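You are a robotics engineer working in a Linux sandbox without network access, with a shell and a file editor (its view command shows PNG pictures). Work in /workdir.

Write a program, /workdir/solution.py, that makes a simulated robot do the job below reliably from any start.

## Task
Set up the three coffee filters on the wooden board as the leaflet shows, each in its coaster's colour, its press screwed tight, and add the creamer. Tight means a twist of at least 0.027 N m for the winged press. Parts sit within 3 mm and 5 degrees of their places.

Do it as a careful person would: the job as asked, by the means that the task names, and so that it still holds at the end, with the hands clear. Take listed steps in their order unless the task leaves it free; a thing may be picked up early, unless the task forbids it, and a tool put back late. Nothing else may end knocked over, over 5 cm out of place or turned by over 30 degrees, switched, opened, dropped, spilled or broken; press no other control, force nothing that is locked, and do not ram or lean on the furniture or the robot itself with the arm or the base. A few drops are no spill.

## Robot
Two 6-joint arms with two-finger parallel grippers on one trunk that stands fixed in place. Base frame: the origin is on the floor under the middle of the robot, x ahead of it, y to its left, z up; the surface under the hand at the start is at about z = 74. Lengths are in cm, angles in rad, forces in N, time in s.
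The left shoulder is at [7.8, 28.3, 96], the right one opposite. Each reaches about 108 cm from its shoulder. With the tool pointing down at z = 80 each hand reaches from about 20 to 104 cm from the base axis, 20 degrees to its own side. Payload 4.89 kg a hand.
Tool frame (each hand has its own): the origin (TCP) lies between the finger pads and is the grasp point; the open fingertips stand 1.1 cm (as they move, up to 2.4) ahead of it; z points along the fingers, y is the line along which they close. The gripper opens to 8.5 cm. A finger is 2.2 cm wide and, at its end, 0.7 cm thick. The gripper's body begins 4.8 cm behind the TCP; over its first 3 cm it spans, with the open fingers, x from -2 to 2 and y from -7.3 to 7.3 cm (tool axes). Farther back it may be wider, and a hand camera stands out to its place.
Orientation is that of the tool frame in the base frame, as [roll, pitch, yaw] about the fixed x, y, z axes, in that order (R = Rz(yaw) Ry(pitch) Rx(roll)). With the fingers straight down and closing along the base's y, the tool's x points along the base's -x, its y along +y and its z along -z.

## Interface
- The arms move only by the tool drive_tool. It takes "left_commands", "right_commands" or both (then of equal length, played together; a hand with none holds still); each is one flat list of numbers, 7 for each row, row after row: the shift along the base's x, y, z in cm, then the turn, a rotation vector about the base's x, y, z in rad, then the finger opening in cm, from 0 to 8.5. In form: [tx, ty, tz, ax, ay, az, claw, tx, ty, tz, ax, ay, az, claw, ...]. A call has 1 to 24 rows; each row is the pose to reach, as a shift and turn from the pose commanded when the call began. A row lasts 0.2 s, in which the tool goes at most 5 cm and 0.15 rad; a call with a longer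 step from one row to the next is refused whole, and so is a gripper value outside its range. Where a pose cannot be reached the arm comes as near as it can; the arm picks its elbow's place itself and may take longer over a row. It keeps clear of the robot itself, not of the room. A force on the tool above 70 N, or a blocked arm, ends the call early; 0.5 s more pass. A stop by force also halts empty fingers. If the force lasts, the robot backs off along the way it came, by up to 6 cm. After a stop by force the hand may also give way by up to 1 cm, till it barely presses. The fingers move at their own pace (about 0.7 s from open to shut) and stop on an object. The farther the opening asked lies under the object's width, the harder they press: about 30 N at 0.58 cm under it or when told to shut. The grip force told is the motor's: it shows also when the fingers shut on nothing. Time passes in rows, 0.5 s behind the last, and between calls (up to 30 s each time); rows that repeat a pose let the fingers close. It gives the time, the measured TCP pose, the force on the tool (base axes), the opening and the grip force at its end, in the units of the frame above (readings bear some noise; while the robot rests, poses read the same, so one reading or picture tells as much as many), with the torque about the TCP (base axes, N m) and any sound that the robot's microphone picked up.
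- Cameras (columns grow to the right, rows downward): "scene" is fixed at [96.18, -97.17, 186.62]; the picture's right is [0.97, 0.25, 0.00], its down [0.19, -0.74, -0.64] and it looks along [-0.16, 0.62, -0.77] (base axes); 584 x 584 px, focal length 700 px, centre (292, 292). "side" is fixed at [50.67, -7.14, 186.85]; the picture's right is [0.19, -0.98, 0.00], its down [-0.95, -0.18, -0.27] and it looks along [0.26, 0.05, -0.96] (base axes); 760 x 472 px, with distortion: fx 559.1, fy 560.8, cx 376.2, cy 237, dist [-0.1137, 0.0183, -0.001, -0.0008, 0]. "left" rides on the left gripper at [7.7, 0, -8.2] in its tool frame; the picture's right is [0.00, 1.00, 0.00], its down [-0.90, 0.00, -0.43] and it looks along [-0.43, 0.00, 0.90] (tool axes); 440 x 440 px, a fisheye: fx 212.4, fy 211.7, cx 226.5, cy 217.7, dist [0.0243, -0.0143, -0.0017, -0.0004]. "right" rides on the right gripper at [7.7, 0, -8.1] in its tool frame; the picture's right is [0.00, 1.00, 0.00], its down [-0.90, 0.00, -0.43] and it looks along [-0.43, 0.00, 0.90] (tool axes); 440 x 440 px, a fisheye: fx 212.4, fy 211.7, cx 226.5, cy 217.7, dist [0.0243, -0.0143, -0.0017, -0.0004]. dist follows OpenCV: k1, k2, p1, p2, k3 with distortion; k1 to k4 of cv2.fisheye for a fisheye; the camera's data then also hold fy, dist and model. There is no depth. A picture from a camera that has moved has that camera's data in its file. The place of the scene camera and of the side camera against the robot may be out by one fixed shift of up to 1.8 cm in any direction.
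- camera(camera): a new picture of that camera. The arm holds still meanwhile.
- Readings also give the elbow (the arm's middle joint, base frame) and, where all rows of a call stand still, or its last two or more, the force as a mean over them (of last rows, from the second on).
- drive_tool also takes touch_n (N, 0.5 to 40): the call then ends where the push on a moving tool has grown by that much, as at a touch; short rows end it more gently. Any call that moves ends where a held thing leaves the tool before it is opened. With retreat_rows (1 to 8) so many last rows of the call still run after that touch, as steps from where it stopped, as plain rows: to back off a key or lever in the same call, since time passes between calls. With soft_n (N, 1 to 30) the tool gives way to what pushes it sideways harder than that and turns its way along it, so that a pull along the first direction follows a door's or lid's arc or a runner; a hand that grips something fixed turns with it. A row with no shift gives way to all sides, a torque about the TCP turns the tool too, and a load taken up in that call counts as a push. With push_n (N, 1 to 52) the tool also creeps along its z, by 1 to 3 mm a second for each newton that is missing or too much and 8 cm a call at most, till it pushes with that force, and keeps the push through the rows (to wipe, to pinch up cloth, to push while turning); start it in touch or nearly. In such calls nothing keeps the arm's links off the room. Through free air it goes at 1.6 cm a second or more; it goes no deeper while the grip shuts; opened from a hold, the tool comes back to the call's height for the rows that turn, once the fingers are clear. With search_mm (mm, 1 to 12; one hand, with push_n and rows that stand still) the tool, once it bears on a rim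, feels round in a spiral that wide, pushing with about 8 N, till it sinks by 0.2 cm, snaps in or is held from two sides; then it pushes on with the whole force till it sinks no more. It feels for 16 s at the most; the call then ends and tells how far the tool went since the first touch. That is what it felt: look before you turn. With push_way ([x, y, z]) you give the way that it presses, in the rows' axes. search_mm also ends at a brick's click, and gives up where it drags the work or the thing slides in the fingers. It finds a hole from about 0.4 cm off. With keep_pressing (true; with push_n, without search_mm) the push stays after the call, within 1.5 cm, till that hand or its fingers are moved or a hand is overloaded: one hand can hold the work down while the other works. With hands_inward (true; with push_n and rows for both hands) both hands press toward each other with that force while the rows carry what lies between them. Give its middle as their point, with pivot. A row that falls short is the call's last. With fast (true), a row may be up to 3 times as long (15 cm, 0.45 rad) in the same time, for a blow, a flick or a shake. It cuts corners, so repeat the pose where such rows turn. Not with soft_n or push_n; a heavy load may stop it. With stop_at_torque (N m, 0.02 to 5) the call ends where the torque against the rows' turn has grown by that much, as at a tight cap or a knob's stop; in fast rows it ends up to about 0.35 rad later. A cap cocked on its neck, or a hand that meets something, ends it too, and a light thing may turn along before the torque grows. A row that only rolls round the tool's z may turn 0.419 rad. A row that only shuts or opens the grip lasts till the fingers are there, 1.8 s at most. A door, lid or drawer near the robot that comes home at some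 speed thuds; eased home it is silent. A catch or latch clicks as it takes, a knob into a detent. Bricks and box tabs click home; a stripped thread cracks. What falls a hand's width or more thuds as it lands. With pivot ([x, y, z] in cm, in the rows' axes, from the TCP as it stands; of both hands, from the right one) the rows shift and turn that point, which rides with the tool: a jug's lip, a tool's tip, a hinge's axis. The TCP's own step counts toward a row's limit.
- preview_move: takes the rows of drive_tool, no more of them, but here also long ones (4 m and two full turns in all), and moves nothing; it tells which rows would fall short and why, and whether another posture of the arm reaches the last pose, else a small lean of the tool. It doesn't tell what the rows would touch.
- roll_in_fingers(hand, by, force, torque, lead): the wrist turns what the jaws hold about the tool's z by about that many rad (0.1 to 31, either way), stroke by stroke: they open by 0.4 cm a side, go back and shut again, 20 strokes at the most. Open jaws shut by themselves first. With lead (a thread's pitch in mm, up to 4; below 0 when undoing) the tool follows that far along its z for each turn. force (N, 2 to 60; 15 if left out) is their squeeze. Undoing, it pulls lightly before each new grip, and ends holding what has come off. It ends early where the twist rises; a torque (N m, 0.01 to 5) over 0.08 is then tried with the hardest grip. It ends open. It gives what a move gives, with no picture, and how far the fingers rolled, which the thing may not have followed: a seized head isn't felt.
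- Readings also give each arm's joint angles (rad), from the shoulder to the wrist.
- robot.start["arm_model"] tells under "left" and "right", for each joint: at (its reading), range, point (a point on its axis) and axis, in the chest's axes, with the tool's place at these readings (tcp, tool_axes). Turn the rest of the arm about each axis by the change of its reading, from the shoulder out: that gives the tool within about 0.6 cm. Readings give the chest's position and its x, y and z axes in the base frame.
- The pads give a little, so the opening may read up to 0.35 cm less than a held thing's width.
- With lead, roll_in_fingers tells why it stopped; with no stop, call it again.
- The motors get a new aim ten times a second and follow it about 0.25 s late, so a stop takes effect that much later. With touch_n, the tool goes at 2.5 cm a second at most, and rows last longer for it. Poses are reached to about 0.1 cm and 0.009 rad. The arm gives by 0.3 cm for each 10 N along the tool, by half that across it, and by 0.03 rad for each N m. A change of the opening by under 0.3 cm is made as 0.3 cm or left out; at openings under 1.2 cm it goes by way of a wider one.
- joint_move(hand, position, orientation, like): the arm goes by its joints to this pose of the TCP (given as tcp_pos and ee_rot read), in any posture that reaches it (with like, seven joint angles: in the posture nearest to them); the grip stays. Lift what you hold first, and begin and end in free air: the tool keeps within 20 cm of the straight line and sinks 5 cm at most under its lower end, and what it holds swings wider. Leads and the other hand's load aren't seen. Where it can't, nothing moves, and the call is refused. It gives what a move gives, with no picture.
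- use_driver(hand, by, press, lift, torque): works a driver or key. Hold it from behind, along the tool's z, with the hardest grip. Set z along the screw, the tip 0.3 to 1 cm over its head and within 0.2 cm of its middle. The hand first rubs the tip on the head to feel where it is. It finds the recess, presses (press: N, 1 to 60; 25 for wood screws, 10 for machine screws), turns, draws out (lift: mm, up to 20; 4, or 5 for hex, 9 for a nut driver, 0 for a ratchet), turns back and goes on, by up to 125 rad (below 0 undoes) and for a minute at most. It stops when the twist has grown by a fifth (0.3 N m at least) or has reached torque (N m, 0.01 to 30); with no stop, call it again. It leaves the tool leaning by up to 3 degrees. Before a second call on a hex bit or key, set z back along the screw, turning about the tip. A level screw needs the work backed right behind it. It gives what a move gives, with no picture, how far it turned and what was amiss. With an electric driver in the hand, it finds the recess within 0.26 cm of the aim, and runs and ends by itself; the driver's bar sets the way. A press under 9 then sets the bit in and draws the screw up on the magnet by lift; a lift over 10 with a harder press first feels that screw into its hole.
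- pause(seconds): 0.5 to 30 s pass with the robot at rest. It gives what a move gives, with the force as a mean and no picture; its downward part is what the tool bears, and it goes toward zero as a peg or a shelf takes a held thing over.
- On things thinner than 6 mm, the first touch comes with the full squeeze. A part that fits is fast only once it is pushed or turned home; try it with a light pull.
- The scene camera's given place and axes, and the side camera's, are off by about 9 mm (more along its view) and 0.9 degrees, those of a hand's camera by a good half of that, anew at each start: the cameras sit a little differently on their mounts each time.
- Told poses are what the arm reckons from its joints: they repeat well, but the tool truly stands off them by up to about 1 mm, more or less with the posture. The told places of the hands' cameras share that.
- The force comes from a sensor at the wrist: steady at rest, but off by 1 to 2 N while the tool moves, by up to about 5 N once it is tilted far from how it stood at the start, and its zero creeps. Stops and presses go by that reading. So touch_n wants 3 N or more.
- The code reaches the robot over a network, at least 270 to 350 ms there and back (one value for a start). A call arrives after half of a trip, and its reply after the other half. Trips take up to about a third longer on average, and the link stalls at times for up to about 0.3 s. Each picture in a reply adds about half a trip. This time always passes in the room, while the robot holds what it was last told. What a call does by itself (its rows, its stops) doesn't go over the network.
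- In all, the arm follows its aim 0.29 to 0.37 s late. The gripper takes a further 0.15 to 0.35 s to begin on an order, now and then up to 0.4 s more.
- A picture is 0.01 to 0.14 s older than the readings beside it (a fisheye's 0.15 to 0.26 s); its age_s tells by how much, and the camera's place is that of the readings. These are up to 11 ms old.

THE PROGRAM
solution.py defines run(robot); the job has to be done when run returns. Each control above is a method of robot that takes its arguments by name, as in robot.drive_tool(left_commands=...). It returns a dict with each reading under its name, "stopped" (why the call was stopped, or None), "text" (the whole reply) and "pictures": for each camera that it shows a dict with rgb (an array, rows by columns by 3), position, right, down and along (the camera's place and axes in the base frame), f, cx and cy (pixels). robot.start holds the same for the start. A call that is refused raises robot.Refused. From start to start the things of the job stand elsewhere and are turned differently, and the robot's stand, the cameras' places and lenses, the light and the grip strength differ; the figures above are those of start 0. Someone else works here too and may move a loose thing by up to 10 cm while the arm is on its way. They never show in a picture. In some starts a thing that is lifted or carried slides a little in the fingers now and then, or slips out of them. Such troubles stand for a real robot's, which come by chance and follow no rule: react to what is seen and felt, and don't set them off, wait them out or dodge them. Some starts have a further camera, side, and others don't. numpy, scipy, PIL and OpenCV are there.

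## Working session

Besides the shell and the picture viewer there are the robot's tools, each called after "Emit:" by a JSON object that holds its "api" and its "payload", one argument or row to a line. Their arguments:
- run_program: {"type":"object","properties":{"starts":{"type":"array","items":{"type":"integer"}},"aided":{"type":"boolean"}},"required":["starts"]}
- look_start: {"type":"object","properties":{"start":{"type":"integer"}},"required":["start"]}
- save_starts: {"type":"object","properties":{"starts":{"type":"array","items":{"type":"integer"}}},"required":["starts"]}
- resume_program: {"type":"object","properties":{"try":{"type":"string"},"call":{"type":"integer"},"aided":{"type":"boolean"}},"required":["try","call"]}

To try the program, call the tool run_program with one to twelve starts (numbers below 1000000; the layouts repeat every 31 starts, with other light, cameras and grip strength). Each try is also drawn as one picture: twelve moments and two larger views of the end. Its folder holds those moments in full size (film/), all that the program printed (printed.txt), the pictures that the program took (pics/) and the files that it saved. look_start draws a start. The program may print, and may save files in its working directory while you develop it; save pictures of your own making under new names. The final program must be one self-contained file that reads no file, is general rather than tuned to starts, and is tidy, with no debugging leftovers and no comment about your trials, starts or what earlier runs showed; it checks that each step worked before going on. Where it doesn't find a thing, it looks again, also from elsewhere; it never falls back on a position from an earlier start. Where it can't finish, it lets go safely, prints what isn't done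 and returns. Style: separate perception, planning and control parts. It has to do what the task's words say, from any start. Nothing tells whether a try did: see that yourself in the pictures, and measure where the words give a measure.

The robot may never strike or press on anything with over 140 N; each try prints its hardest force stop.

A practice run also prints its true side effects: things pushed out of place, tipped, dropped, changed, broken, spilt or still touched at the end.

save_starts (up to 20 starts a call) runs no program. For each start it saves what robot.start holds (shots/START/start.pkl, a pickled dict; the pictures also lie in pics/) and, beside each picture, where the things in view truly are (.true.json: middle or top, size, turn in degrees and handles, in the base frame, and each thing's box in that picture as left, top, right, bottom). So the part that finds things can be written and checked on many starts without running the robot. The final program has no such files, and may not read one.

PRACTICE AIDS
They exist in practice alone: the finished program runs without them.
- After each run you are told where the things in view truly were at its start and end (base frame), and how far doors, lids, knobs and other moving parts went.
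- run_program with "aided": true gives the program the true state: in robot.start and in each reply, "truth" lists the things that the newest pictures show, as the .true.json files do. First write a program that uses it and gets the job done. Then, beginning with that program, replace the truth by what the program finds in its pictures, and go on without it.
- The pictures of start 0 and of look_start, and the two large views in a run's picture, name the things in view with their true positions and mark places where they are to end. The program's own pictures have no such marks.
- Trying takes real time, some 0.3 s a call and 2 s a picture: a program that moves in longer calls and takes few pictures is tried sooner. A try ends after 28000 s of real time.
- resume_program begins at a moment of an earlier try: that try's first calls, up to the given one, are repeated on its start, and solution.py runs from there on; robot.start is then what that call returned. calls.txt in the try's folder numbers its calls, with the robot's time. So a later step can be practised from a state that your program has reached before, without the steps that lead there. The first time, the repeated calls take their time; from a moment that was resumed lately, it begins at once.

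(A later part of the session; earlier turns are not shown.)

```bash
cd /workdir && ls && wc -l src/*.py && cat src/s0_model.py
```

```text
build.py
dev
pics
runs
shots
solution.py
src
start0
tmp
   409 src/s0_model.py
   481 src/s1_perception.py
   461 src/s2_planning.py
   164 src/s3_control.py
   529 src/s4_job.py
   151 src/s9_debug.py
  2195 total
"""Sets up three Vietnamese coffee filters and a creamer on their board.

The program has five parts: models (shapes of the things, the arms and the
workplace), perception, planning, control and the job itself.
Lengths are in cm and angles in rad; a "frame" is a 4 x 4 pose in the base frame.
"""
import itertools
from collections import Counter, namedtuple
from functools import partial

import cv2
import numpy as np
from scipy.spatial.transform import Rotation

# ============================================================================
# Models
# ============================================================================

SIDES = ("left", "right")
COLOURS = ("red", "gold", "blue")
DEG = np.pi / 180
X, Y, Z = np.eye(3)
DOWN = np.diag([-1.0, 1.0, -1.0])

TABLE = 74.0
BOARD_HEIGHT = 1.8
COASTER_HEIGHT = 1.2

# The workplace, measured from the middle coaster (x ahead, y along the row).
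COASTER_PLACES = (10.5, 0.0, -10.5)
CREAMER_PLACE = -18.0
BOARD_SPAN = ((-6.2, 6.2), (-22.5, 17.0))
TABLE_SPAN = ((-32.0, 53.0), (-62.5, 57.5))
RAILING_Y, RAILING_TOP = -65.0, 39.0
LEAFLET_WIDTH, LEAFLET_LENGTH, LEAFLET_FOOT, LEAFLET_LEAN = 42.0, 29.7, 1.0, 30 * DEG


class Trouble(Exception):
    """A step did not work; the job may try it again."""


def shift(x=0.0, y=0.0, z=0.0):
    frame = np.eye(4)
    frame[:3, 3] = x, y, z
    return frame


def turn(vector):
    frame = np.eye(4)
    frame[:3, :3] = Rotation.from_rotvec(vector).as_matrix()
    return frame


def nudge(step):
    """The frame of a small shift (first three numbers) and turn (last three)."""
    return shift(*step[:3]) @ turn(step[3:6])


def inverse(frame):
    return np.linalg.inv(frame)


def carry(frame, points):
    """Points given in a frame (or in a stack of frames), seen from outside it."""
    return points @ np.swapaxes(frame[..., :3, :3], -1, -2) + frame[..., None, :3, 3]


def unit(vectors):
    return vectors / (np.linalg.norm(vectors, axis=-1, keepdims=True) + 1e-12)


def wrap(angle, period=2 * np.pi):
    return (angle + period / 2) % period - period / 2


def heading(vector):
    return np.arctan2(vector[1], vector[0])


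def tilt_of(frame):
    return np.arccos(np.clip(frame[2, 2], -1, 1))


def tool_frames(poses):
    """Frames of tool poses given as (x, y, z, heading, lean, roll)."""
    poses = np.atleast_2d(poses)
    frames = np.tile(np.eye(4), (len(poses), 1, 1))
    frames[:, :3, :3] = Rotation.from_euler("ZYX", poses[:, 3:] * [1, -1, 1]).as_matrix() @ DOWN
    frames[:, :3, 3] = poses[:, :3]
    return frames


def tool_frame(*pose):
    return tool_frames(np.pad(pose, (0, 6 - len(pose))))[0]


def circle(radius, z, count):
    angles = np.linspace(0, 2 * np.pi, count, endpoint=False)
    return np.column_stack([radius * np.cos(angles), radius * np.sin(angles), np.full(count, z)])


class Barrel:
    """A cylinder or cone stump about the z axis of its frame, open on top if it has a bore."""

    def __init__(self, r0, z0, r1, z1, bore=None, frame=np.eye(4)):
        self.r0, self.z0, self.r1, self.z1 = r0, z0, r1, z1
        self.frame, self.back = frame, inverse(frame)
        self.corners = carry(frame, np.vstack([circle(r0, z0, 20), circle(r1, z1, 20)]))
        low, high = self.corners[:20], self.corners[20:]
        profile = [0 * low + low.mean(0), low, high, 0 * high + high.mean(0)]
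        self.facets = np.vstack([np.stack([a, np.roll(a, -1, 0), np.roll(b, -1, 0), b], axis=1)
                                 for a, b in zip(profile, profile[1:])])
        rims = [(r0, z0), (r1, z1)] + ([(bore, z1)] if bore else [])
        self.rims = np.vstack([circle(r, z, max(12, int(20 * r))) for r, z in rims])

    def outline(self, eye):
        """Points and tangents of the rims and of the two flanks seen from the eye."""
        eye = carry(self.back, eye[None])[0]
        points, tangents = [self.rims], [unit(np.cross(Z, self.rims))]
        slope = (self.r1 - self.r0) / (self.z1 - self.z0)
        cosine = (self.r0 + slope * (eye[2] - self.z0)) / (np.hypot(*eye[:2]) + 1e-9)
        levels = np.arange(self.z0 + 0.25, self.z1 - 0.2, 0.3)[:, None]
        for sign in (-1, 1) if abs(cosine) < 0.9 else ():
            angle = heading(eye) + sign * np.arccos(cosine)
            out = np.array([np.cos(angle), np.sin(angle), 0])
            points.append((self.r0 + slope * (levels - self.z0)) * out + levels * Z)
            tangents.append(np.tile(unit(slope * out + Z), (len(levels), 1)))
        return carry(self.frame, np.vstack(points)), np.vstack(tangents) @ self.frame[:3, :3].T

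    def hides(self, points, eye, skin=0.04):
        start = carry(self.back, points)
        way = carry(self.back, eye[None]) - start + 1e-9
        a = (way[:, :2] ** 2).sum(1)
        b = (way[:, :2] * start[:, :2]).sum(1)
        c = (start[:, :2] ** 2).sum(1) - (min(self.r0, self.r1) - skin) ** 2
        root = np.sqrt(np.maximum(b * b - a * c, 0))
        ends = (np.array([[self.z0 + skin], [self.z1 - skin]]) - start[:, 2]) / way[:, 2]
        enter = np.maximum(np.maximum((-b - root) / a, ends.min(0)), 0)
        return np.minimum((-b + root) / a, ends.max(0)) > enter


class Block:
    """A box between two corners."""

    def __init__(self, low, high):
        self.low, self.high = np.array(low), np.array(high)
        self.corners = np.array(list(itertools.product(*zip(low, high))))
        self.facets = self.corners[[[0, 1, 3, 2], [4, 6, 7, 5], [0, 4, 5, 1], [2, 3, 7, 6], [0, 2, 6, 4], [1, 5, 7, 3]]]
        points, tangents = [], []
        for first, second in itertools.combinations(self.corners, 2):
            if np.count_nonzero(second - first) == 1:
                count = max(2, int(np.linalg.norm(second - first) / 0.25))
                points.append(np.linspace(first, second, count + 2)[1:-1])
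                tangents.append(np.tile(unit(second - first), (count, 1)))
        self.edges = np.vstack(points), np.vstack(tangents)

    def outline(self, _eye):
        return self.edges

    def hides(self, points, eye, skin=0.04):
        ends = (np.array([[self.low + skin], [self.high - skin]]) - points) / (eye - points + 1e-9)
        return ends.max(0).min(1) > np.maximum(ends.min(0).max(1), 0)


class Kind:
    """A shape with its foot at the origin and its axis along z.

    width and band: how thick it is where it is gripped, and between which heights.
    seat: the height of its foot over the table once it is set up.
    sink: how deep it goes into (or over) what bears it.
    """

    def __init__(self, name, solids, width=0.0, band=(0, 0), seat=0.0, sink=0.0):
        self.name, self.solids = name, solids
        self.width, self.band, self.seat, self.sink = width, band, seat, sink
        self.corners = np.vstack([solid.corners for solid in solids])
        self.height = self.corners[:, 2].max()
        self.radius = np.hypot(*self.corners[:, :2].T).max()

    def outline(self, eye):
        """Edge points that the shape itself does not hide from the eye, and their tangents."""
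        points, tangents = map(np.vstack, zip(*(solid.outline(eye) for solid in self.solids)))
        seen = ~np.any([solid.hides(points, eye) for solid in self.solids], axis=0)
        return points[seen], tangents[seen]


KNOBS = [Barrel(0.43, 2.5, 0.43, 3.5, frame=shift(z=3.65) @ turn(Y * angle))
         for angle in (-90 * DEG, 90 * DEG)]
COASTER = Kind("coaster", [Barrel(3.29, 0, 3.29, COASTER_HEIGHT, bore=2.585)])
SMALL_COASTER = Kind("coaster", [Barrel(2.6, 0, 2.6, COASTER_HEIGHT, bore=2.085)])
GLASS = Kind("glass", [Barrel(2.5, 0, 2.85, 7.5, bore=2.6)],
             width=5.64, band=(4.8, 7.5), seat=1.8, sink=1.2)
CREAMER = Kind("creamer", [Barrel(2.0, 0, 2.05, 5.0, bore=1.8), Barrel(2.28, 3.4, 2.28, 4.2)],
               width=4.56, band=(2.6, 4.4), seat=1.8, sink=1.2)
PLATE = Kind("drip plate", [Barrel(2.4, 0, 2.4, 0.8), Barrel(4.1, 0.8, 4.1, 0.95),
                            Barrel(2.89, 0.95, 2.89, 1.87, bore=2.64)],
             width=5.8, band=(1.15, 1.87), seat=8.55, sink=0.8)
CUP = Kind("cup", [Barrel(2.5, 0, 2.53, 5.5, bore=2.32)] + KNOBS,
           width=5.07, band=(3.0, 5.5), seat=9.55, sink=0.9)
PRESS = Kind("press", [Barrel(2.15, 0, 2.15, 0.2), Barrel(0.55, 0.2, 0.55, 1.7), Barrel(0.47, 1.7, 0.47, 3.7),
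                       Block((-1.1, -0.3, 3.7), (1.1, 0.3, 5.2))],
             width=0.6, band=(3.9, 5.2), seat=11.8, sink=3.25)
LID = Kind("lid", [Barrel(2.88, 0, 2.88, 0.85), Barrel(2.6, 0.85, 2.42, 2.3),
                   Barrel(0.8, 2.3, 0.8, 3.6), Barrel(0.8, 3.6, 0.55, 3.9)],
           width=1.6, band=(2.55, 3.9), seat=14.3, sink=1.65)
STACK = (GLASS, PLATE, CUP, PRESS, LID)
ALL_PARTS = ([(GLASS, "grey")] * 3 + [(CREAMER, "grey")] + [(PRESS, "grey")] * 3
             + list(itertools.product((PLATE, CUP, LID), COLOURS)))
# The heights of a press's foot over the table where its thread begins and where it ends.
THREAD_START, THREAD_END = 11.1, 10.75


def resting(kind, rotation):
    """The frame of a shape so turned, lying on z = 0 with its middle over the origin."""
    frame = rotation @ shift(z=-kind.height / 2)
    return shift(z=-carry(frame, kind.corners)[:, 2].min()) @ frame


def tipped(kind, tilt, roll=0):
    """The same for a tilt, and a roll about the shape's own axis, in degrees."""
    return resting(kind, turn(Y * tilt * DEG) @ turn(Z * roll * DEG))


def all_round(rest, degrees=range(0, 360, 15)):
    return [turn(Z * angle * DEG) @ rest for angle in degrees]


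# Groups of ways in which each kind rests on the table: as it is laid out, and after a fall.
UPRIGHT = np.eye(4)
RESTS = {kind: [[UPRIGHT]] for kind in (GLASS, CREAMER, PLATE, CUP, LID)}
RESTS[PRESS] = [all_round(tipped(PRESS, 101.5)) + all_round(tipped(PRESS, 109.8, 90)),
                all_round(UPRIGHT, range(0, 180, 30))]
FALLEN = {GLASS: [all_round(tipped(GLASS, 87.3)), [tipped(GLASS, 180)]],
          CREAMER: [all_round(tipped(CREAMER, 85.3))],
          PLATE: [[tipped(PLATE, 180)]],
          CUP: [all_round(tipped(CUP, 90, 90)), [tipped(CUP, 180)]],
          PRESS: [],
          LID: [all_round(tipped(LID, 139.5)), all_round(tipped(LID, 107.6))]}


class Part:
    """One loose thing; colour is "grey" for those that belong to no set."""

    def __init__(self, kind, colour, frame):
        self.kind, self.colour, self.frame = kind, colour, frame
        self.placed = False

    def __str__(self):
        return self.kind.name if self.colour == "grey" else f"{self.colour} {self.kind.name}"

    @property
    def middle(self):
        return (self.frame @ shift(z=self.kind.height / 2))[:3, 3]

    @property
    def upright(self):
        return tilt_of(self.frame) < 20 * DEG

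    @property
    def lying(self):
        return 20 * DEG <= tilt_of(self.frame) < 165 * DEG

    @property
    def on_table(self):
        return carry(self.frame, self.kind.corners)[:, 2].min() < TABLE + 0.5

    @property
    def bearing(self):
        """The heading of its axis if it lies, else of its knobs or wing."""
        return heading(self.frame[:, 2 if self.lying else 0])

    def cylinders(self):
        """Upright cylinders (x, y, radius, bottom, top) that enclose it."""
        found = []
        for solid in self.kind.solids:
            points = carry(self.frame, solid.corners)
            centre = points[:, :2].mean(0)
            radius = np.linalg.norm(points[:, :2] - centre, axis=1).max()
            found.append((*centre, radius, points[:, 2].min(), points[:, 2].max()))
        return found


def rest_of(part):
    """A part's frame as if its middle were over the origin of the table."""
    return shift(*-part.middle[:2], -TABLE) @ part.frame


class World:
    """What is known of the table: frames of the board and the leaflet, and the parts."""

    def __init__(self):
        self.board = None
        self.colours = None
        self.leaflet = None
        self.parts = []

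    def coaster(self, colour):
        """The frame on the table under the coaster of that colour; "grey" is the creamer's."""
        return self.board @ shift(y=CREAMER_PLACE if colour == "grey"
                                  else COASTER_PLACES[self.colours.index(colour)])

    def missing(self):
        """The (kind, colour) of the parts whose places are not known."""
        return list((Counter(ALL_PARTS) - Counter((part.kind, part.colour) for part in self.parts)).elements())

    def forget(self, part):
        self.parts = [other for other in self.parts if other is not part]

    def loose(self, kind, colour):
        return [part for part in self.parts if part.kind is kind and not part.placed and part.colour in (colour, "grey")]

    def below(self, part):
        """The set-up parts of the stack that this one is on."""
        return tuple(other for other in self.parts if other.placed and other is not part
                     and np.linalg.norm((other.middle - part.middle)[:2]) < 3.0)

    def furniture(self):
        """The board and the leaflet with its stand, as small convex clouds of points."""
        (front, back), (right, left) = BOARD_SPAN
        cuts = np.linspace(right, left, 7)
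        clouds = [carry(self.board, np.array(list(itertools.product((front, 0, back), ends, (0, BOARD_HEIGHT + 0.4)))))
                  for ends in zip(cuts, cuts[1:])]
        if self.leaflet is not None:
            cuts, ups = np.linspace(-0.5, 0.5, 7) * (LEAFLET_WIDTH + 1), np.linspace(-1.5, LEAFLET_LENGTH, 6)
            for ends, span in itertools.product(zip(cuts, cuts[1:]), zip(ups, ups[1:])):
                face = [(up * np.sin(LEAFLET_LEAN), LEAFLET_FOOT + up * np.cos(LEAFLET_LEAN)) for up in span]
                profile = face + [(20.0, 0.0)]
                clouds.append(carry(self.leaflet, np.array([(x, y, z) for y in ends for x, z in profile])))
        return clouds


def fingertip(width):
    """How far the fingertips stand ahead of the TCP at this opening."""
    return 1.11 + 5.8 * (np.sqrt(1 - (0.641 - (8.5 - width) / 11.4) ** 2) - 0.7675)


Piece = namedtuple("Piece", "centres radius finger")


def hand_pieces(width):
    """The gripper in its tool frame, as convex clusters of equal spheres."""
    tip, half = fingertip(width), width / 2
    swing = 0.8 * (1 - width / 8.5) - 0.12
    crank = (3.06 + 3.17 * np.cos(swing), -8.34 + 3.17 * np.sin(swing))
    knuckle, hinge = (half + 2.57, tip - 5.1), (half + 0.77, tip - 4.45)
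    pad = list(itertools.product((half, half + 0.75), tip - np.linspace(0, 3.75, 4)))
    links = [(pad, (-1.1, 0, 1.1), 0.0, True),
             ([(half + 0.6, tip - 3.0), hinge, knuckle], (-0.8, 0.8), 0.6, True),
             (np.linspace(knuckle, crank, 3), (-0.6, 0.6), 0.9, False),
             ([crank, (3.06, -8.34)], (0,), 1.4, False),
             (np.linspace(hinge, (1.32, -7.74), 3), (-1.3, 1.3), 0.7, False)]
    pieces = [Piece(np.array([(x, sign * y, z) for x in xs for y, z in profile]), radius, finger)
              for sign in (-1, 1) for profile, xs, radius, finger in links]
    bodies = [(list(itertools.product((-1.2, 1.2), (-1.8, 1.8), [-7.7])), 2.6),
              ([(0, 0, -11.2), (0, 0, -14.2)], 4.4), ([(8.6, 0, -10.0), (5.0, 0, -12.5)], 3.2), ([(-5.5, 0, -11.0)], 3.2)]
    return pieces + [Piece(np.array(centres, float), radius, False) for centres, radius in bodies]


class Arm:
    """Closed-form kinematics of one arm, elbow up; the right arm mirrors the left."""

    BASE = np.array([6.0, 42.0, 96.0])
    UPPER, FORE, WRIST_SIDE, WRIST_DROP, TOOL = 42.5, 39.22, 13.35, 10.0, 24.2
    LOW = np.array([-2.9, -1.6, 0.16, -1.1, 0.3, -2.98])
    HIGH = np.array([2.9, 1.9, 2.8, 4.7, 2.84, 2.98])
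    # Sphere radii: upper arm and elbow, forearm, wrist.
    RADII = np.repeat([6.5, 4.5, 4.8], [6, 9, 10])
    WRIST = 15

    def __init__(self, side):
        self.sign = 1 if side == "left" else -1

    def solve(self, frames):
        """Per tool frame: its margin to the joint limits, the heading that has
        the last joint in mid range, and the centres of the arm's spheres."""
        mirror = np.array([1.0, self.sign, 1.0])
        along, across = frames[:, :3, 2] * mirror, frames[:, :3, 0] * mirror
        wrist = frames[:, :3, 3] * mirror - self.TOOL * along
        reach = (wrist - self.BASE).T
        swing = heading(reach) + np.arcsin(np.minimum(self.WRIST_SIDE / np.hypot(*reach[:2]), 1))
        out = np.column_stack([np.cos(swing), np.sin(swing), 0 * swing])
        aside = np.cross(Z, out)
        link = unit(np.cross(along, aside))
        end = wrist - self.WRIST_DROP * link
        far, high = ((end - self.BASE) * out).sum(1), end[:, 2] - self.BASE[2]
        cosine = (far ** 2 + high ** 2 - self.UPPER ** 2 - self.FORE ** 2) / (2 * self.UPPER * self.FORE)
        bend = np.arccos(np.clip(cosine, -1, 1))
        pitch = np.arctan2(far, high) - np.arctan2(self.FORE * np.sin(bend), self.UPPER + self.FORE * np.cos(bend))
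        nod = pitch + bend - np.arctan2(-link[:, 2], (link * out).sum(1))
        roll = np.arctan2((across * np.cross(along, link)).sum(1), -(across * link).sum(1))
        joints = np.column_stack([swing, pitch, bend, nod, np.arccos(-(along * aside).sum(1)), roll])
        margin = np.minimum(joints - self.LOW, self.HIGH - joints).min(1)
        margin = np.where(cosine > 1, margin - (cosine - 1), margin)
        elbow = self.BASE + self.UPPER * (np.sin(pitch)[:, None] * out + np.cos(pitch)[:, None] * Z)
        chain = [(self.BASE - 13.8 * aside + 0.3 * (elbow - self.BASE), elbow - 13.8 * aside, 5), (elbow - 6 * aside,) * 2 + (1,),
                 (elbow - 0.7 * aside, end + 12.65 * aside, 9), (end + 15 * aside, end + 4 * aside, 4),
                 (end - 2.3 * link, wrist - 4 * link, 3), (wrist - 2.3 * along, wrist + 6 * along, 3)]
        centres = np.concatenate([np.linspace(a, b, count, axis=1) for a, b, count in chain], axis=1)
        return margin, self.sign * (swing + roll), centres * mirror

    def poses(self, frames):
        """Tool frames as (x, y, z, heading, lean, roll), the heading unwound as the wrist has it."""
        angles = Rotation.from_matrix(frames[:, :3, :3] @ DOWN).as_euler("ZYX") * [1, -1, 1]
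        unwound = self.solve(frames)[1]
        angles[:, 0] = unwound + wrap(angles[:, 0] - unwound)
        return np.column_stack([frames[:, :3, 3], angles])


ARMS = {side: Arm(side) for side in SIDES}
```

```bash
cd /workdir && cat src/s2_planning.py
```

```text
from s0_model import *  # build: drop

# ============================================================================
# Planning
# ============================================================================

HEADINGS = np.arange(0, 360, 15) * DEG
LEANS = np.array([0, 15, -15, 25, -25, 35, -35, 42, -42, 49, -49, 56, -56, 63, -63]) * DEG
ROOMY = 2.0             # a gap from which more room is no better
TIGHT = 0.25            # the least gap that a pose may have
PAD_OVER_TABLE = 0.25
APPROACH = 7.0          # how far from a grip the hand looks, and withdraws to
HOVER = 1.2             # the gap over a rim before a part is lowered into it
CAMERA, CAMERA_AXIS = np.array([7.7, 0.0, -8.15]), np.array([-0.43, 0.0, 0.9])

OVER_KNOBS = (4.3, 5.5)
# Where a fallen part can be taken: from its foot or its top, the band as seen from there, its width.
FALLEN_HOLDS = {GLASS: [(False, GLASS.band, GLASS.width), (True, (4.8, 7.5), 5.25)],
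                CREAMER: [(False, CREAMER.band, CREAMER.width)],
                PLATE: [(True, (1.25, 1.87), 4.8)],
                CUP: [(False, OVER_KNOBS, CUP.width), (True, (3.0, 5.5), CUP.width)],
                LID: [(False, (-0.5, 0.85), 5.76)]}
# Tilts, in degrees, from which flat parts drop back onto their feet.
DROPS_UPRIGHT = {LID: (25, 42), PLATE: (56, 68)}

# How a lid goes onto its cup: its low side is hooked over the rim, drawn against it, and it is levelled.
# Each stage gives how far that side is out from the cup and above its place there, and the tilt.
HINGING = ((0.6, 1.2, 17 * DEG), (0.6, 0.0, 17 * DEG), (-0.15, 0.0, 17 * DEG), (-0.15, 0.0, 0.0), (0.0, -1.0, 0.0))

# A part in the hand: its frame is in the tool frame.
Load = namedtuple("Load", "part frame")
# A way to take a part. A "firm" one is good enough to set the part up with.
Grip = namedtuple("Grip", "frame width cost firm")
# Where a part goes: the spot, the ways it may lie there, how far it sinks, and the parts that bear it.
Goal = namedtuple("Goal", "spot rests sink bearers")
Transfer = namedtuple("Transfer", "part side grip goal cost")


def opening_for(width):
    return min(8.5, width + 2.0)


def backed_off(frames, distance=APPROACH):
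    """Tool frames withdrawn between straight up and straight back."""
    frames = np.array(frames)
    frames[..., :3, 3] += distance * unit(Z - frames[..., :3, 2])
    return frames


def lift_of(part):
    """The rise that frees a part from what it is on."""
    return shift(z=3.0 if part.on_table else 3.0 + part.kind.sink)


def over_table(frame, width):
    """The tool frame, raised as far as its pads need to stay off the table, and by how much."""
    pads = np.vstack([piece.centres for opening in (width, opening_for(width))
                      for piece in hand_pieces(opening) if piece.radius == 0])
    rise = max(0.0, TABLE + PAD_OVER_TABLE - carry(frame, pads)[:, 2].min())
    return shift(z=rise) @ frame, rise


def band_grip(lean, band, width):
    """The tool frame, in a part's, that centres the pads on a band of it."""
    low, high = band
    frame = tool_frame(0, 0, 0, 0, lean)
    pad = carry(frame, np.array(list(itertools.product(
        np.linspace(-1.1, 1.1, 23), [0], fingertip(width) - np.linspace(0, 3.75, 38)))))
    lowest = pad[:, 2].min()
    middle = pad[pad[:, 2] <= lowest + high - low, 0].mean()
    return shift(-middle, 0, low - lowest) @ frame


def upright_grips(part):
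    kind = part.kind
    for lean in LEANS:
        cost = (lean / (40 * DEG)) ** 2 * (2 if kind in (PLATE, LID) else 1) + 0.3 * (lean < 0)
        grip, over_knobs = (band_grip(lean, band, kind.width) for band in (kind.band, OVER_KNOBS))
        for angle in (0, np.pi) if kind is PRESS else HEADINGS:
            if kind is CUP and abs(wrap(angle, np.pi)) > 31 * DEG:
                yield Grip(part.frame @ turn(Z * angle) @ over_knobs, kind.width, cost + 1.5, True)
            else:
                yield Grip(part.frame @ turn(Z * angle) @ grip, kind.width, cost,
                           kind is not PRESS or abs(lean) < 30 * DEG)


def fallen_grips(part):
    """Across a part that lies on its side or upside down, with the fingers closing about level."""
    level = heading(part.frame[2, :2])
    angles = np.array([level + flip + aside * DEG for flip in (0, np.pi) for aside in (0, 15, -15)])
    for from_foot, band, width in FALLEN_HOLDS[part.kind]:
        end = shift(z=part.kind.height) @ turn(X * np.pi) if from_foot else UPRIGHT
        for lean in np.array([35, 42, 49, 56, 63, 70, 80, 90]) * DEG:
            for angle, way in itertools.product(angles if part.lying else HEADINGS, (1, -1)):
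                grip = part.frame @ turn(Z * angle) @ end @ band_grip(way * lean, band, width)
                if grip[2, 2] < -np.cos(66 * DEG) and over_table(grip, width)[1] == 0:
                    yield Grip(grip, width, 8 * grip[2, 1] ** 2, False)


def lying_press_grips(part):
    """By the wing, the stem, the disc or its two ends."""
    frame = part.frame
    if abs(frame[2, 0]) > 0.9:
        wing = frame if frame[2, 0] < 0 else frame @ turn(Z * np.pi)
        for lean, flip in itertools.product(np.array([42, 48, 54, 60, 64, 75, 88]) * DEG, (0, np.pi)):
            grip = wing @ band_grip(lean, PRESS.band, PRESS.width) @ turn(Z * flip)
            yield Grip(over_table(grip, PRESS.width)[0], PRESS.width, 0.3 * abs(lean / (54 * DEG) - 1), False)
    level = shift(*frame[:3, 3]) @ turn(Z * heading(frame[:, 2])) @ turn(Y * (tilt_of(frame) - 90 * DEG))
    holds = [(2.6, 0.96, 0, range(-60, 21, 10), (0, 15, -15, 28, -28), 0.5, 0.6),
             (0.1, 4.3, 0, range(10, 61, 10), (0, 15, -15), 0.4, 2.0),
             (2.6, 5.2, 90, range(-60, 61, 10), (0,), 1.2, 2.0)]
    for along, width, across, leans, rolls, slack, cost in holds:
        for lean, roll, flip in itertools.product(leans, rolls, (0, np.pi)):
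            grip = (level @ shift(x=along) @ tool_frame(0, 0, 0, across * DEG, lean * DEG, roll * DEG)
                    @ shift(z=1.0 - fingertip(width)) @ turn(Z * flip))
            grip, rise = over_table(grip, width)
            if rise <= slack:
                yield Grip(grip, width, cost + (roll / 20) ** 2 + (lean / 60) ** 2, False)


def grips_for(part):
    if part.upright:
        return list(upright_grips(part))
    return list(lying_press_grips(part) if part.kind is PRESS else fallen_grips(part))


def ways_to_lay(part):
    """Groups of rests in which a part is better placed for what comes next, the best first.

    Let go at a slight tilt, it drops onto its foot. One that cannot be righted in one go is laid
    on its side with its top towards the robot.
    """
    kind, towards_robot = part.kind, range(135, 226, 15)
    if part.upright:
        return [all_round(UPRIGHT)]
    laid = all_round(turn(-Z * part.bearing) @ resting(kind, shift(*-part.frame[:3, 3]) @ part.frame), towards_robot)
    if kind is PRESS:
        return [all_round(UPRIGHT), laid]
    rolls = range(0, 360, 15)
    ways = [all_round(UPRIGHT)] + [[rest for roll in rolls for rest in all_round(tipped(kind, tilt, roll))]
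                                   for tilt in DROPS_UPRIGHT.get(kind, ())]
    if part.lying:
        return ways + [laid]
    return ways + [[rest for roll in rolls for rest in all_round(tipped(kind, 90, roll), towards_robot)]]


def densify(poses, step=1.5, angle=0.08):
    pieces = [poses[:1]]
    for a, b in zip(poses, poses[1:]):
        count = max(np.linalg.norm(b[:3] - a[:3]) / step, np.linalg.norm(b[3:] - a[3:]) / angle)
        pieces.append(np.linspace(a, b, int(count) + 2)[1:])
    return np.vstack(pieces)


def travel(a, b):
    """How long the way between poses is, in cm, a turn counted as the hand's time for it."""
    change = b - a
    return np.maximum(np.linalg.norm(change[..., :3], axis=-1), 30 * np.linalg.norm(change[..., 3:], axis=-1))


def crowding(gaps):
    return (np.maximum(ROOMY - gaps, 0) / ROOMY) ** 2


def body_spheres(side, frames, width):
    """Centres (per frame) and radii of the spheres of a hand and its arm; which are fingers; joint margins."""
    pieces = hand_pieces(width)
    counts = [len(piece.centres) for piece in pieces]
    margin, _, arm = ARMS[side].solve(frames)
    centres = np.concatenate([carry(frames, np.vstack([piece.centres for piece in pieces])), arm], axis=1)
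    radii = np.append(np.repeat([piece.radius for piece in pieces], counts), Arm.RADII)
    fingers = np.append(np.repeat([piece.finger for piece in pieces], counts), np.zeros(len(Arm.RADII), bool))
    return centres, radii, fingers, margin


class Planner:
    """Chooses hands, grips, viewpoints and ways that keep clear of everything known."""

    def __init__(self, world):
        self.world = world
        self.wary = False   # whether to stay above anything that may stand on the table unknown
        self.random = np.random.default_rng(0)

    def park(self, side):
        sign = ARMS[side].sign
        return tool_frame(42, 25 * sign, 103, 0)

    def fixed_gaps(self, centres):
        """Distances of points from the walls, the railing and the leaflet."""
        world = self.world
        local = carry(inverse(world.board), centres)
        x, y, z = np.moveaxis(local, -1, 0)
        wall = np.where(x > TABLE_SPAN[0][0] - 15, TABLE_SPAN[1][1] - 1.0 - y, np.inf)
        railing = np.maximum(y - RAILING_Y - 1.0, z - RAILING_TOP - 1.0)
        leaflet, spare = (world.leaflet, 0.5) if world.leaflet is not None else (world.board @ shift(x=25), 6.0)
        x, y, z = np.moveaxis(carry(inverse(leaflet), centres), -1, 0)
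        face = (z - 1.0) * np.sin(LEAFLET_LEAN) - x * np.cos(LEAFLET_LEAN)
        beyond = np.maximum([np.maximum(face, -1.0 - x), np.abs(y) - LEAFLET_WIDTH / 2,
                             z - 1.0 - LEAFLET_LENGTH * np.cos(LEAFLET_LEAN)], 0)
        sheet = np.linalg.norm(beyond, axis=0) - spare
        return np.min([wall, railing, sheet, TABLE_SPAN[0][1] - 1.0 - local[..., 0]], axis=0)

    def floor_gaps(self, centres, wary):
        """Distances of points from the table (if wary, from what may stand on it) and from the board."""
        local = carry(inverse(self.world.board), centres)
        low, high = np.transpose(BOARD_SPAN)
        outside = np.linalg.norm(np.maximum(np.maximum(low - local[..., :2], local[..., :2] - high), 0), axis=-1)
        height = local[..., 2] - (GLASS.height + 1.0 if wary else 0.0)
        return height, np.hypot(outside, np.maximum(local[..., 2] - BOARD_HEIGHT - COASTER_HEIGHT, 0))

    def gaps(self, side, frames, width, load=None, touch=None, other=None, slack=0.0):
        """The least gap of arm, hand and load at each tool frame; negative where it cannot go.

        touch: for poses in contact, the parts that fingers and load may meet; they may then
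        come down to the table too. other: the other hand's frame, if it is not parked.
        """
        centres, radii, near, margin = body_spheres(side, frames, width)
        result = np.full(len(frames), -10.0)
        usable = margin >= -slack
        if not usable.any():
            return result
        frames, centres = frames[usable], centres[usable]
        hand_end = len(radii) - len(Arm.RADII)
        own = self.between(centres[:, hand_end - 5:hand_end], radii[hand_end - 5:hand_end],
                           centres[:, hand_end:hand_end + Arm.WRIST], Arm.RADII[:Arm.WRIST])
        opposite = SIDES[1 - SIDES.index(side)]
        their, their_radii = body_spheres(opposite, (self.park(opposite) if other is None else other)[None], 8.5)[:2]
        large, their_large = radii > 0.8, their_radii > 0.8
        mutual = self.between(centres[:, large], radii[large], their[:, their_large], their_radii[their_large]) - 3.0
        if load is not None:
            points = carry(frames @ load.frame, load.part.kind.corners[::2])
            centres = np.concatenate([centres, points], axis=1)
            radii = np.append(radii, np.zeros(points.shape[1]))
            near = np.append(near, np.ones(points.shape[1], bool))
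        table, board = self.floor_gaps(centres, self.wary)
        if touch is not None:
            table[:, near] = np.where(table[:, near] - radii[near] > -0.2, np.inf, -1.0)
            board[:, len(their_radii):] = np.inf
        gap = np.min([self.fixed_gaps(centres), table, board], axis=0) - radii
        for part in self.world.parts:
            if load is not None and part is load.part:
                continue
            close = np.abs(centres - part.middle).max(-1) < radii + 8.5
            if touch is not None and part in touch:
                close &= ~near
            points, sizes = centres[close], np.broadcast_to(radii, close.shape)[close]
            for x, y, radius, bottom, top in part.cylinders() if len(points) else ():
                out = np.hypot(points[:, 0] - x, points[:, 1] - y) - radius
                up = np.maximum(points[:, 2] - top, bottom - points[:, 2])
                distance = np.hypot(np.maximum(out, 0), np.maximum(up, 0)) + np.minimum(np.maximum(out, up), 0)
                gap[close] = np.minimum(gap[close], distance - sizes)
        result[usable] = np.min([gap.min(1), own, mutual], axis=0)
        return result

    @staticmethod
    def between(centres, radii, others, other_radii):
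        distance = np.linalg.norm(centres[:, :, None] - others[:, None], axis=-1)
        return (distance - radii[:, None] - other_radii).min((1, 2))

    def stroke_costs(self, side, starts, ends, width, load=None, touch=None):
        """How crowded and stretched straight moves without a turn are; infinite where they cannot be made."""
        least = np.full(len(starts), np.inf)
        for share in (0.0, 1.0, 0.33, 0.67):
            open_ = least > TIGHT
            if open_.any():
                frames = starts[open_] + share * (ends[open_] - starts[open_])
                least[open_] = np.minimum(least[open_], self.gaps(side, frames, width, load, touch))
        margin = np.minimum(ARMS[side].solve(starts)[0], ARMS[side].solve(ends)[0])
        return np.where(least > TIGHT, 5 * crowding(least) + np.maximum(1 - margin / 0.25, 0), np.inf)

    def route(self, side, start, goal, width, load=None, other=None):
        """Poses to pass through from one tool frame to another in free air, or None.

        A hand that starts too near to something has to get away from it and stay away.
        """
        a, b = ARMS[side].poses(np.array([start, goal]))
        slack = max(0.07, 0.03 - ARMS[side].solve(start[None])[0][0])
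        up = np.eye(6)[2]
        rises = (0, 3, 7, 12, 18)
        ways = [np.array([a, a + first * up, b + last * up, b]) for first in rises for last in rises]
        best, best_cost = None, np.inf
        for _ in range(4):
            for way in sorted(ways, key=lambda way: travel(way[:-1], way[1:]).sum()):
                length = travel(way[:-1], way[1:]).sum()
                if length >= best_cost:
                    break
                gaps = self.gaps(side, tool_frames(densify(way)), width, load, other=other, slack=slack)
                cost = length + 25 * crowding(gaps).sum()
                needed = np.clip(np.maximum.accumulate(gaps) - 0.15, -9.0, TIGHT - 0.1)
                if (gaps >= needed).all() and cost < best_cost:
                    best, best_cost = way, cost
            if best is not None:
                return best
            ways = [self.detour(side, a, b) for _ in range(25)]
        return None

    def detour(self, side, a, b):
        """A way with a random bend towards the free air in front of the robot."""
        via = a + self.random.uniform() * (b - a)
        via[:3] += self.random.uniform(0, 1) * (np.array([58, 12 * ARMS[side].sign, 102]) - via[:3])
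        via[:3] += self.random.normal(0, 5, 3)
        first, last = self.random.choice([0, 3, 7, 12], 2)
        return np.array([a, a + first * np.eye(6)[2], via, b + last * np.eye(6)[2], b])

    def retreat(self, side, start, width):
        """The roomiest of the tool frames that lie a straight withdrawal away."""
        ends = np.array([backed_off(start), shift(z=APPROACH) @ start, start @ shift(z=-APPROACH)])
        return ends[np.minimum(self.gaps(side, ends, width, slack=0.07), ROOMY).argmax()]

    def viewpoints(self, side, point, distance, start, slant=0.0, direction=None):
        """Tool frames whose camera has the point in clear view from that far, the best first.

        slant: the wished angle of the view from the vertical; direction: its wished heading.
        """
        sight = np.array([-np.sin(14 * DEG), 0, np.cos(14 * DEG)])
        frames = tool_frames(np.array([(0, 0, 0, angle, lean, 0) for angle in HEADINGS
                                       for lean in np.arange(-50, 51, 10) * DEG]))
        frames[:, :3, 3] = point - carry(frames, (CAMERA + distance * sight)[None])[:, 0]
        looks = frames[:, :3, :3] @ sight
        poses = ARMS[side].poses(frames)
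        cost = (np.abs(np.arccos(-looks[:, 2]) - slant) / (15 * DEG)
                + travel(ARMS[side].poses(start[None]), poses) / 40)
        if direction is not None:
            cost += np.abs(wrap(poses[:, 3] - direction)) / (15 * DEG)
        gaps = self.gaps(side, frames, 8.5)
        cost = np.where(gaps > 1.5, cost + 3 * crowding(gaps / 2), np.inf)
        return [frames[i] for i in np.argsort(cost) if np.isfinite(cost[i])]

    def placings(self, side, load, width, goal, start):
        """Costs and tool frames for putting a held part down at a goal, the best first."""
        frames = goal.spot @ np.array(goal.rests) @ inverse(load.frame)
        frames = frames[(frames[:, 2, 2] < -np.cos(72 * DEG)) & (np.abs(frames[:, 2, 1]) < 0.55)]
        if not len(frames):
            return []
        cost = (self.stroke_costs(side, frames, shift(z=goal.sink + HOVER) @ frames, width, load, goal.bearers)
                + self.stroke_costs(side, frames, backed_off(frames), opening_for(width), None,
                                    (*goal.bearers, load.part)))
        poses = ARMS[side].poses(frames)
        cost += travel(ARMS[side].poses(start[None]), poses) / 80 + (poses[:, 4] / (80 * DEG)) ** 2
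        return [(cost[i], frames[i]) for i in np.argsort(cost) if np.isfinite(cost[i])]

    def pickings(self, side, part, grips):
        """Costs of taking a part with each of the grips, the best first."""
        options, touch = [], (part, *self.world.below(part))
        for width in {grip.width for grip in grips}:
            alike = [grip for grip in grips if grip.width == width]
            frames = np.array([grip.frame for grip in alike])
            cost = self.stroke_costs(side, frames, backed_off(frames), opening_for(width), None, touch)
            fit = np.isfinite(cost)
            if fit.any():
                cost[fit] += self.stroke_costs(side, frames[fit], lift_of(part) @ frames[fit], width, None, touch)
            twist = np.abs(ARMS[side].poses(frames)[:, 3]) / 5
            options += [(c + t + grip.cost, grip) for c, t, grip in zip(cost, twist, alike) if np.isfinite(c)]
        return sorted(options, key=lambda option: option[0])

    def transfer(self, part, goals, busy=None, firm=True):
        """The best hand and grip for taking a part to one of the goals, or None.

        busy: the hand that is out already, and so a little better to use.
        """
        grips = [grip for grip in grips_for(part) if grip.firm or not firm]
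        options = sorted(((cost + 0.4 * (side != busy), side, grip) for side in SIDES
                          for cost, grip in self.pickings(side, part, grips)), key=lambda option: option[0])
        found = []
        for cost, side, grip in options[:80]:
            if found and cost + 0.5 > min(transfer.cost for transfer, _ in found):
                break
            load = Load(part, inverse(grip.frame) @ part.frame)
            for goal in goals:
                found += [(Transfer(part, side, grip, goal, cost + more), frame)
                          for more, frame in self.placings(side, load, grip.width, goal, grip.frame)[:1]]
        for transfer, frame in sorted(found, key=lambda entry: entry[0].cost)[:4]:
            side, grip = transfer.side, transfer.grip
            load = Load(part, inverse(grip.frame) @ part.frame)
            hover = shift(z=transfer.goal.sink + HOVER) @ frame
            if (self.route(side, self.park(side), backed_off(grip.frame), 8.5) is not None
                    and self.route(side, lift_of(part) @ grip.frame, hover, grip.width, load) is not None):
                return transfer
        return None

    def lowering(self, side, load, width, tool, goal):
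        """Tool frames from just over a goal to beyond it; tool: the one that has the part at the goal."""
        ways = [np.array([shift(z=goal.sink + 0.6) @ tool, shift(z=-1.4) @ tool])]
        if load.part.kind is LID and goal.bearers:
            place, hinge = tool @ load.frame, np.array([2.6, 0, 0.5])
            rim = shift(*place[:3, 3]) @ shift(z=CUP.seat + CUP.height - LID.seat) @ turn(Z * heading(tool[:, 0]))
            for towards in (rim, rim @ turn(Z * np.pi)):
                level = inverse(towards @ shift(z=LID.seat - CUP.seat - CUP.height)) @ tool
                ways.append(np.array([towards @ shift(hinge[0] + out, 0, up) @ turn(Y * tilt) @ shift(*-hinge) @ level
                                      for out, up, tilt in HINGING]))
            costs = [self.stroke_costs(side, way[:1], way[1:2], width, load, goal.bearers)[0] for way in ways[1:]]
            return ways[1 + np.argmin(costs)] if np.isfinite(min(costs)) else ways[0]
        return ways[0]

    def free_spots(self, part):
        """Clear places on the table in front of the board, nearest to the part first."""
        spots = []
        for x, y in itertools.product((-20, -14), range(-36, 31, 6)):
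            spot = self.world.board @ shift(x, y)
            room = min((np.linalg.norm(other.middle[:2] - spot[:2, 3]) - other.kind.radius
                        for other in self.world.parts if other is not part), default=99.0)
            if room > part.kind.radius + 3.0:
                spots.append((np.linalg.norm(spot[:2, 3] - part.middle[:2]) + abs(y) - 3 * min(room, 12), spot))
        return [spot for _, spot in sorted(spots, key=lambda entry: entry[0])]

    def sight_of(self, side, hover, width, load, rim):
        """A tool frame near the hover from which the camera sees a rim past the held part."""
        offsets = np.vstack([circle(radius, up, 12) for radius in (4, 6.5, 9) for up in (1.5, 4, 7)])
        frames = np.array([shift(*offset) @ hover for offset in offsets])
        pieces = hand_pieces(width)[:-3]
        held = carry(load.frame, load.part.kind.corners[::2])
        centres = np.vstack([piece.centres for piece in pieces] + [held, (held + held.mean(0)) / 2])
        radii = np.concatenate([np.full(len(piece.centres), piece.radius) for piece in pieces] + [np.zeros(2 * len(held))])
        reach = np.linalg.norm(centres - CAMERA, axis=1)
        rays = carry(inverse(frames), rim) - CAMERA
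        hidden = (unit(rays) @ unit(centres - CAMERA).T > np.sqrt(1 - ((radii + 0.8) / reach) ** 2)).any(-1)
        seen = (~hidden & (unit(rays) @ CAMERA_AXIS > np.cos(47 * DEG))).mean(1)
        way = carry(frames, CAMERA[None])[:, 0] - rim.mean(0)
        slant = np.arccos(unit(way)[:, 2])
        gaps = self.gaps(side, frames, width, load)
        cost = (8 * (1 - seen) + (slant / (40 * DEG)) ** 2 + np.linalg.norm(way, axis=1) / 10
                + np.linalg.norm(offsets, axis=1) / 10 + 3 * crowding(gaps))
        return frames[np.where(gaps > 0.6, cost, np.inf).argmin()] if gaps.max() > 0.6 else hover

    def staging(self, parts, busy):
        """A transfer of one of the parts to a free spot in front, from where it is easier to set up; or None."""
        choices = [(rank, part, rests) for part in parts for rank, rests in enumerate(ways_to_lay(part))]
        for _, part, rests in sorted(choices, key=lambda choice: choice[0]):
            spots = self.free_spots(part)
            for some in (spots[:3], spots[3:9]):
                if transfer := self.transfer(part, [Goal(spot, rests, 0.0, ()) for spot in some], busy, firm=False):
                    return transfer
        return None

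    def way_out(self, side, load, width, start):
        """A goal at which the hand can put down what it holds, if need be just as it holds it; or None."""
        part = load.part
        as_held = all_round(resting(part.kind, shift(*-part.frame[:3, 3]) @ part.frame))
        ways = [all_round(UPRIGHT)] + ([all_round(tipped(PRESS, 101.5, roll)) for roll in (0, 180)] * (part.kind is PRESS))
        for rests, spot in itertools.product(ways + [as_held], self.free_spots(part)):
            goal = Goal(spot, rests, 0.0, ())
            if self.placings(side, load, width, goal, start):
                return goal
        return None

    def screwing(self, top, bearers, busy):
        """The hand that can turn farthest about the vertical over a point, and the headings that it may have."""
        options = []
        for side in SIDES:
            poses = ARMS[side].poses(np.array([tool_frame(*top, angle) for angle in np.arange(0, 360, 5) * DEG]))
            poses = poses[np.argsort(poses[:, 3])]
            frames = tool_frames(poses)
            cost = self.stroke_costs(side, frames, shift(z=3.0) @ frames, 2.0, None, bearers)
            for usable, run in itertools.groupby(range(len(poses)), key=lambda index: np.isfinite(cost[index])):
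                run = list(run)
                span = poses[run[0], 3], poses[run[-1], 3]
                if usable and span[1] - span[0] > 200 * DEG:
                    options.append((np.median(cost[run]) - (span[1] - span[0]) + 0.2 * (side != busy), side, span))
        if not options:
            raise Trouble("no hand can turn the press")
        return min(options)[1:]
```

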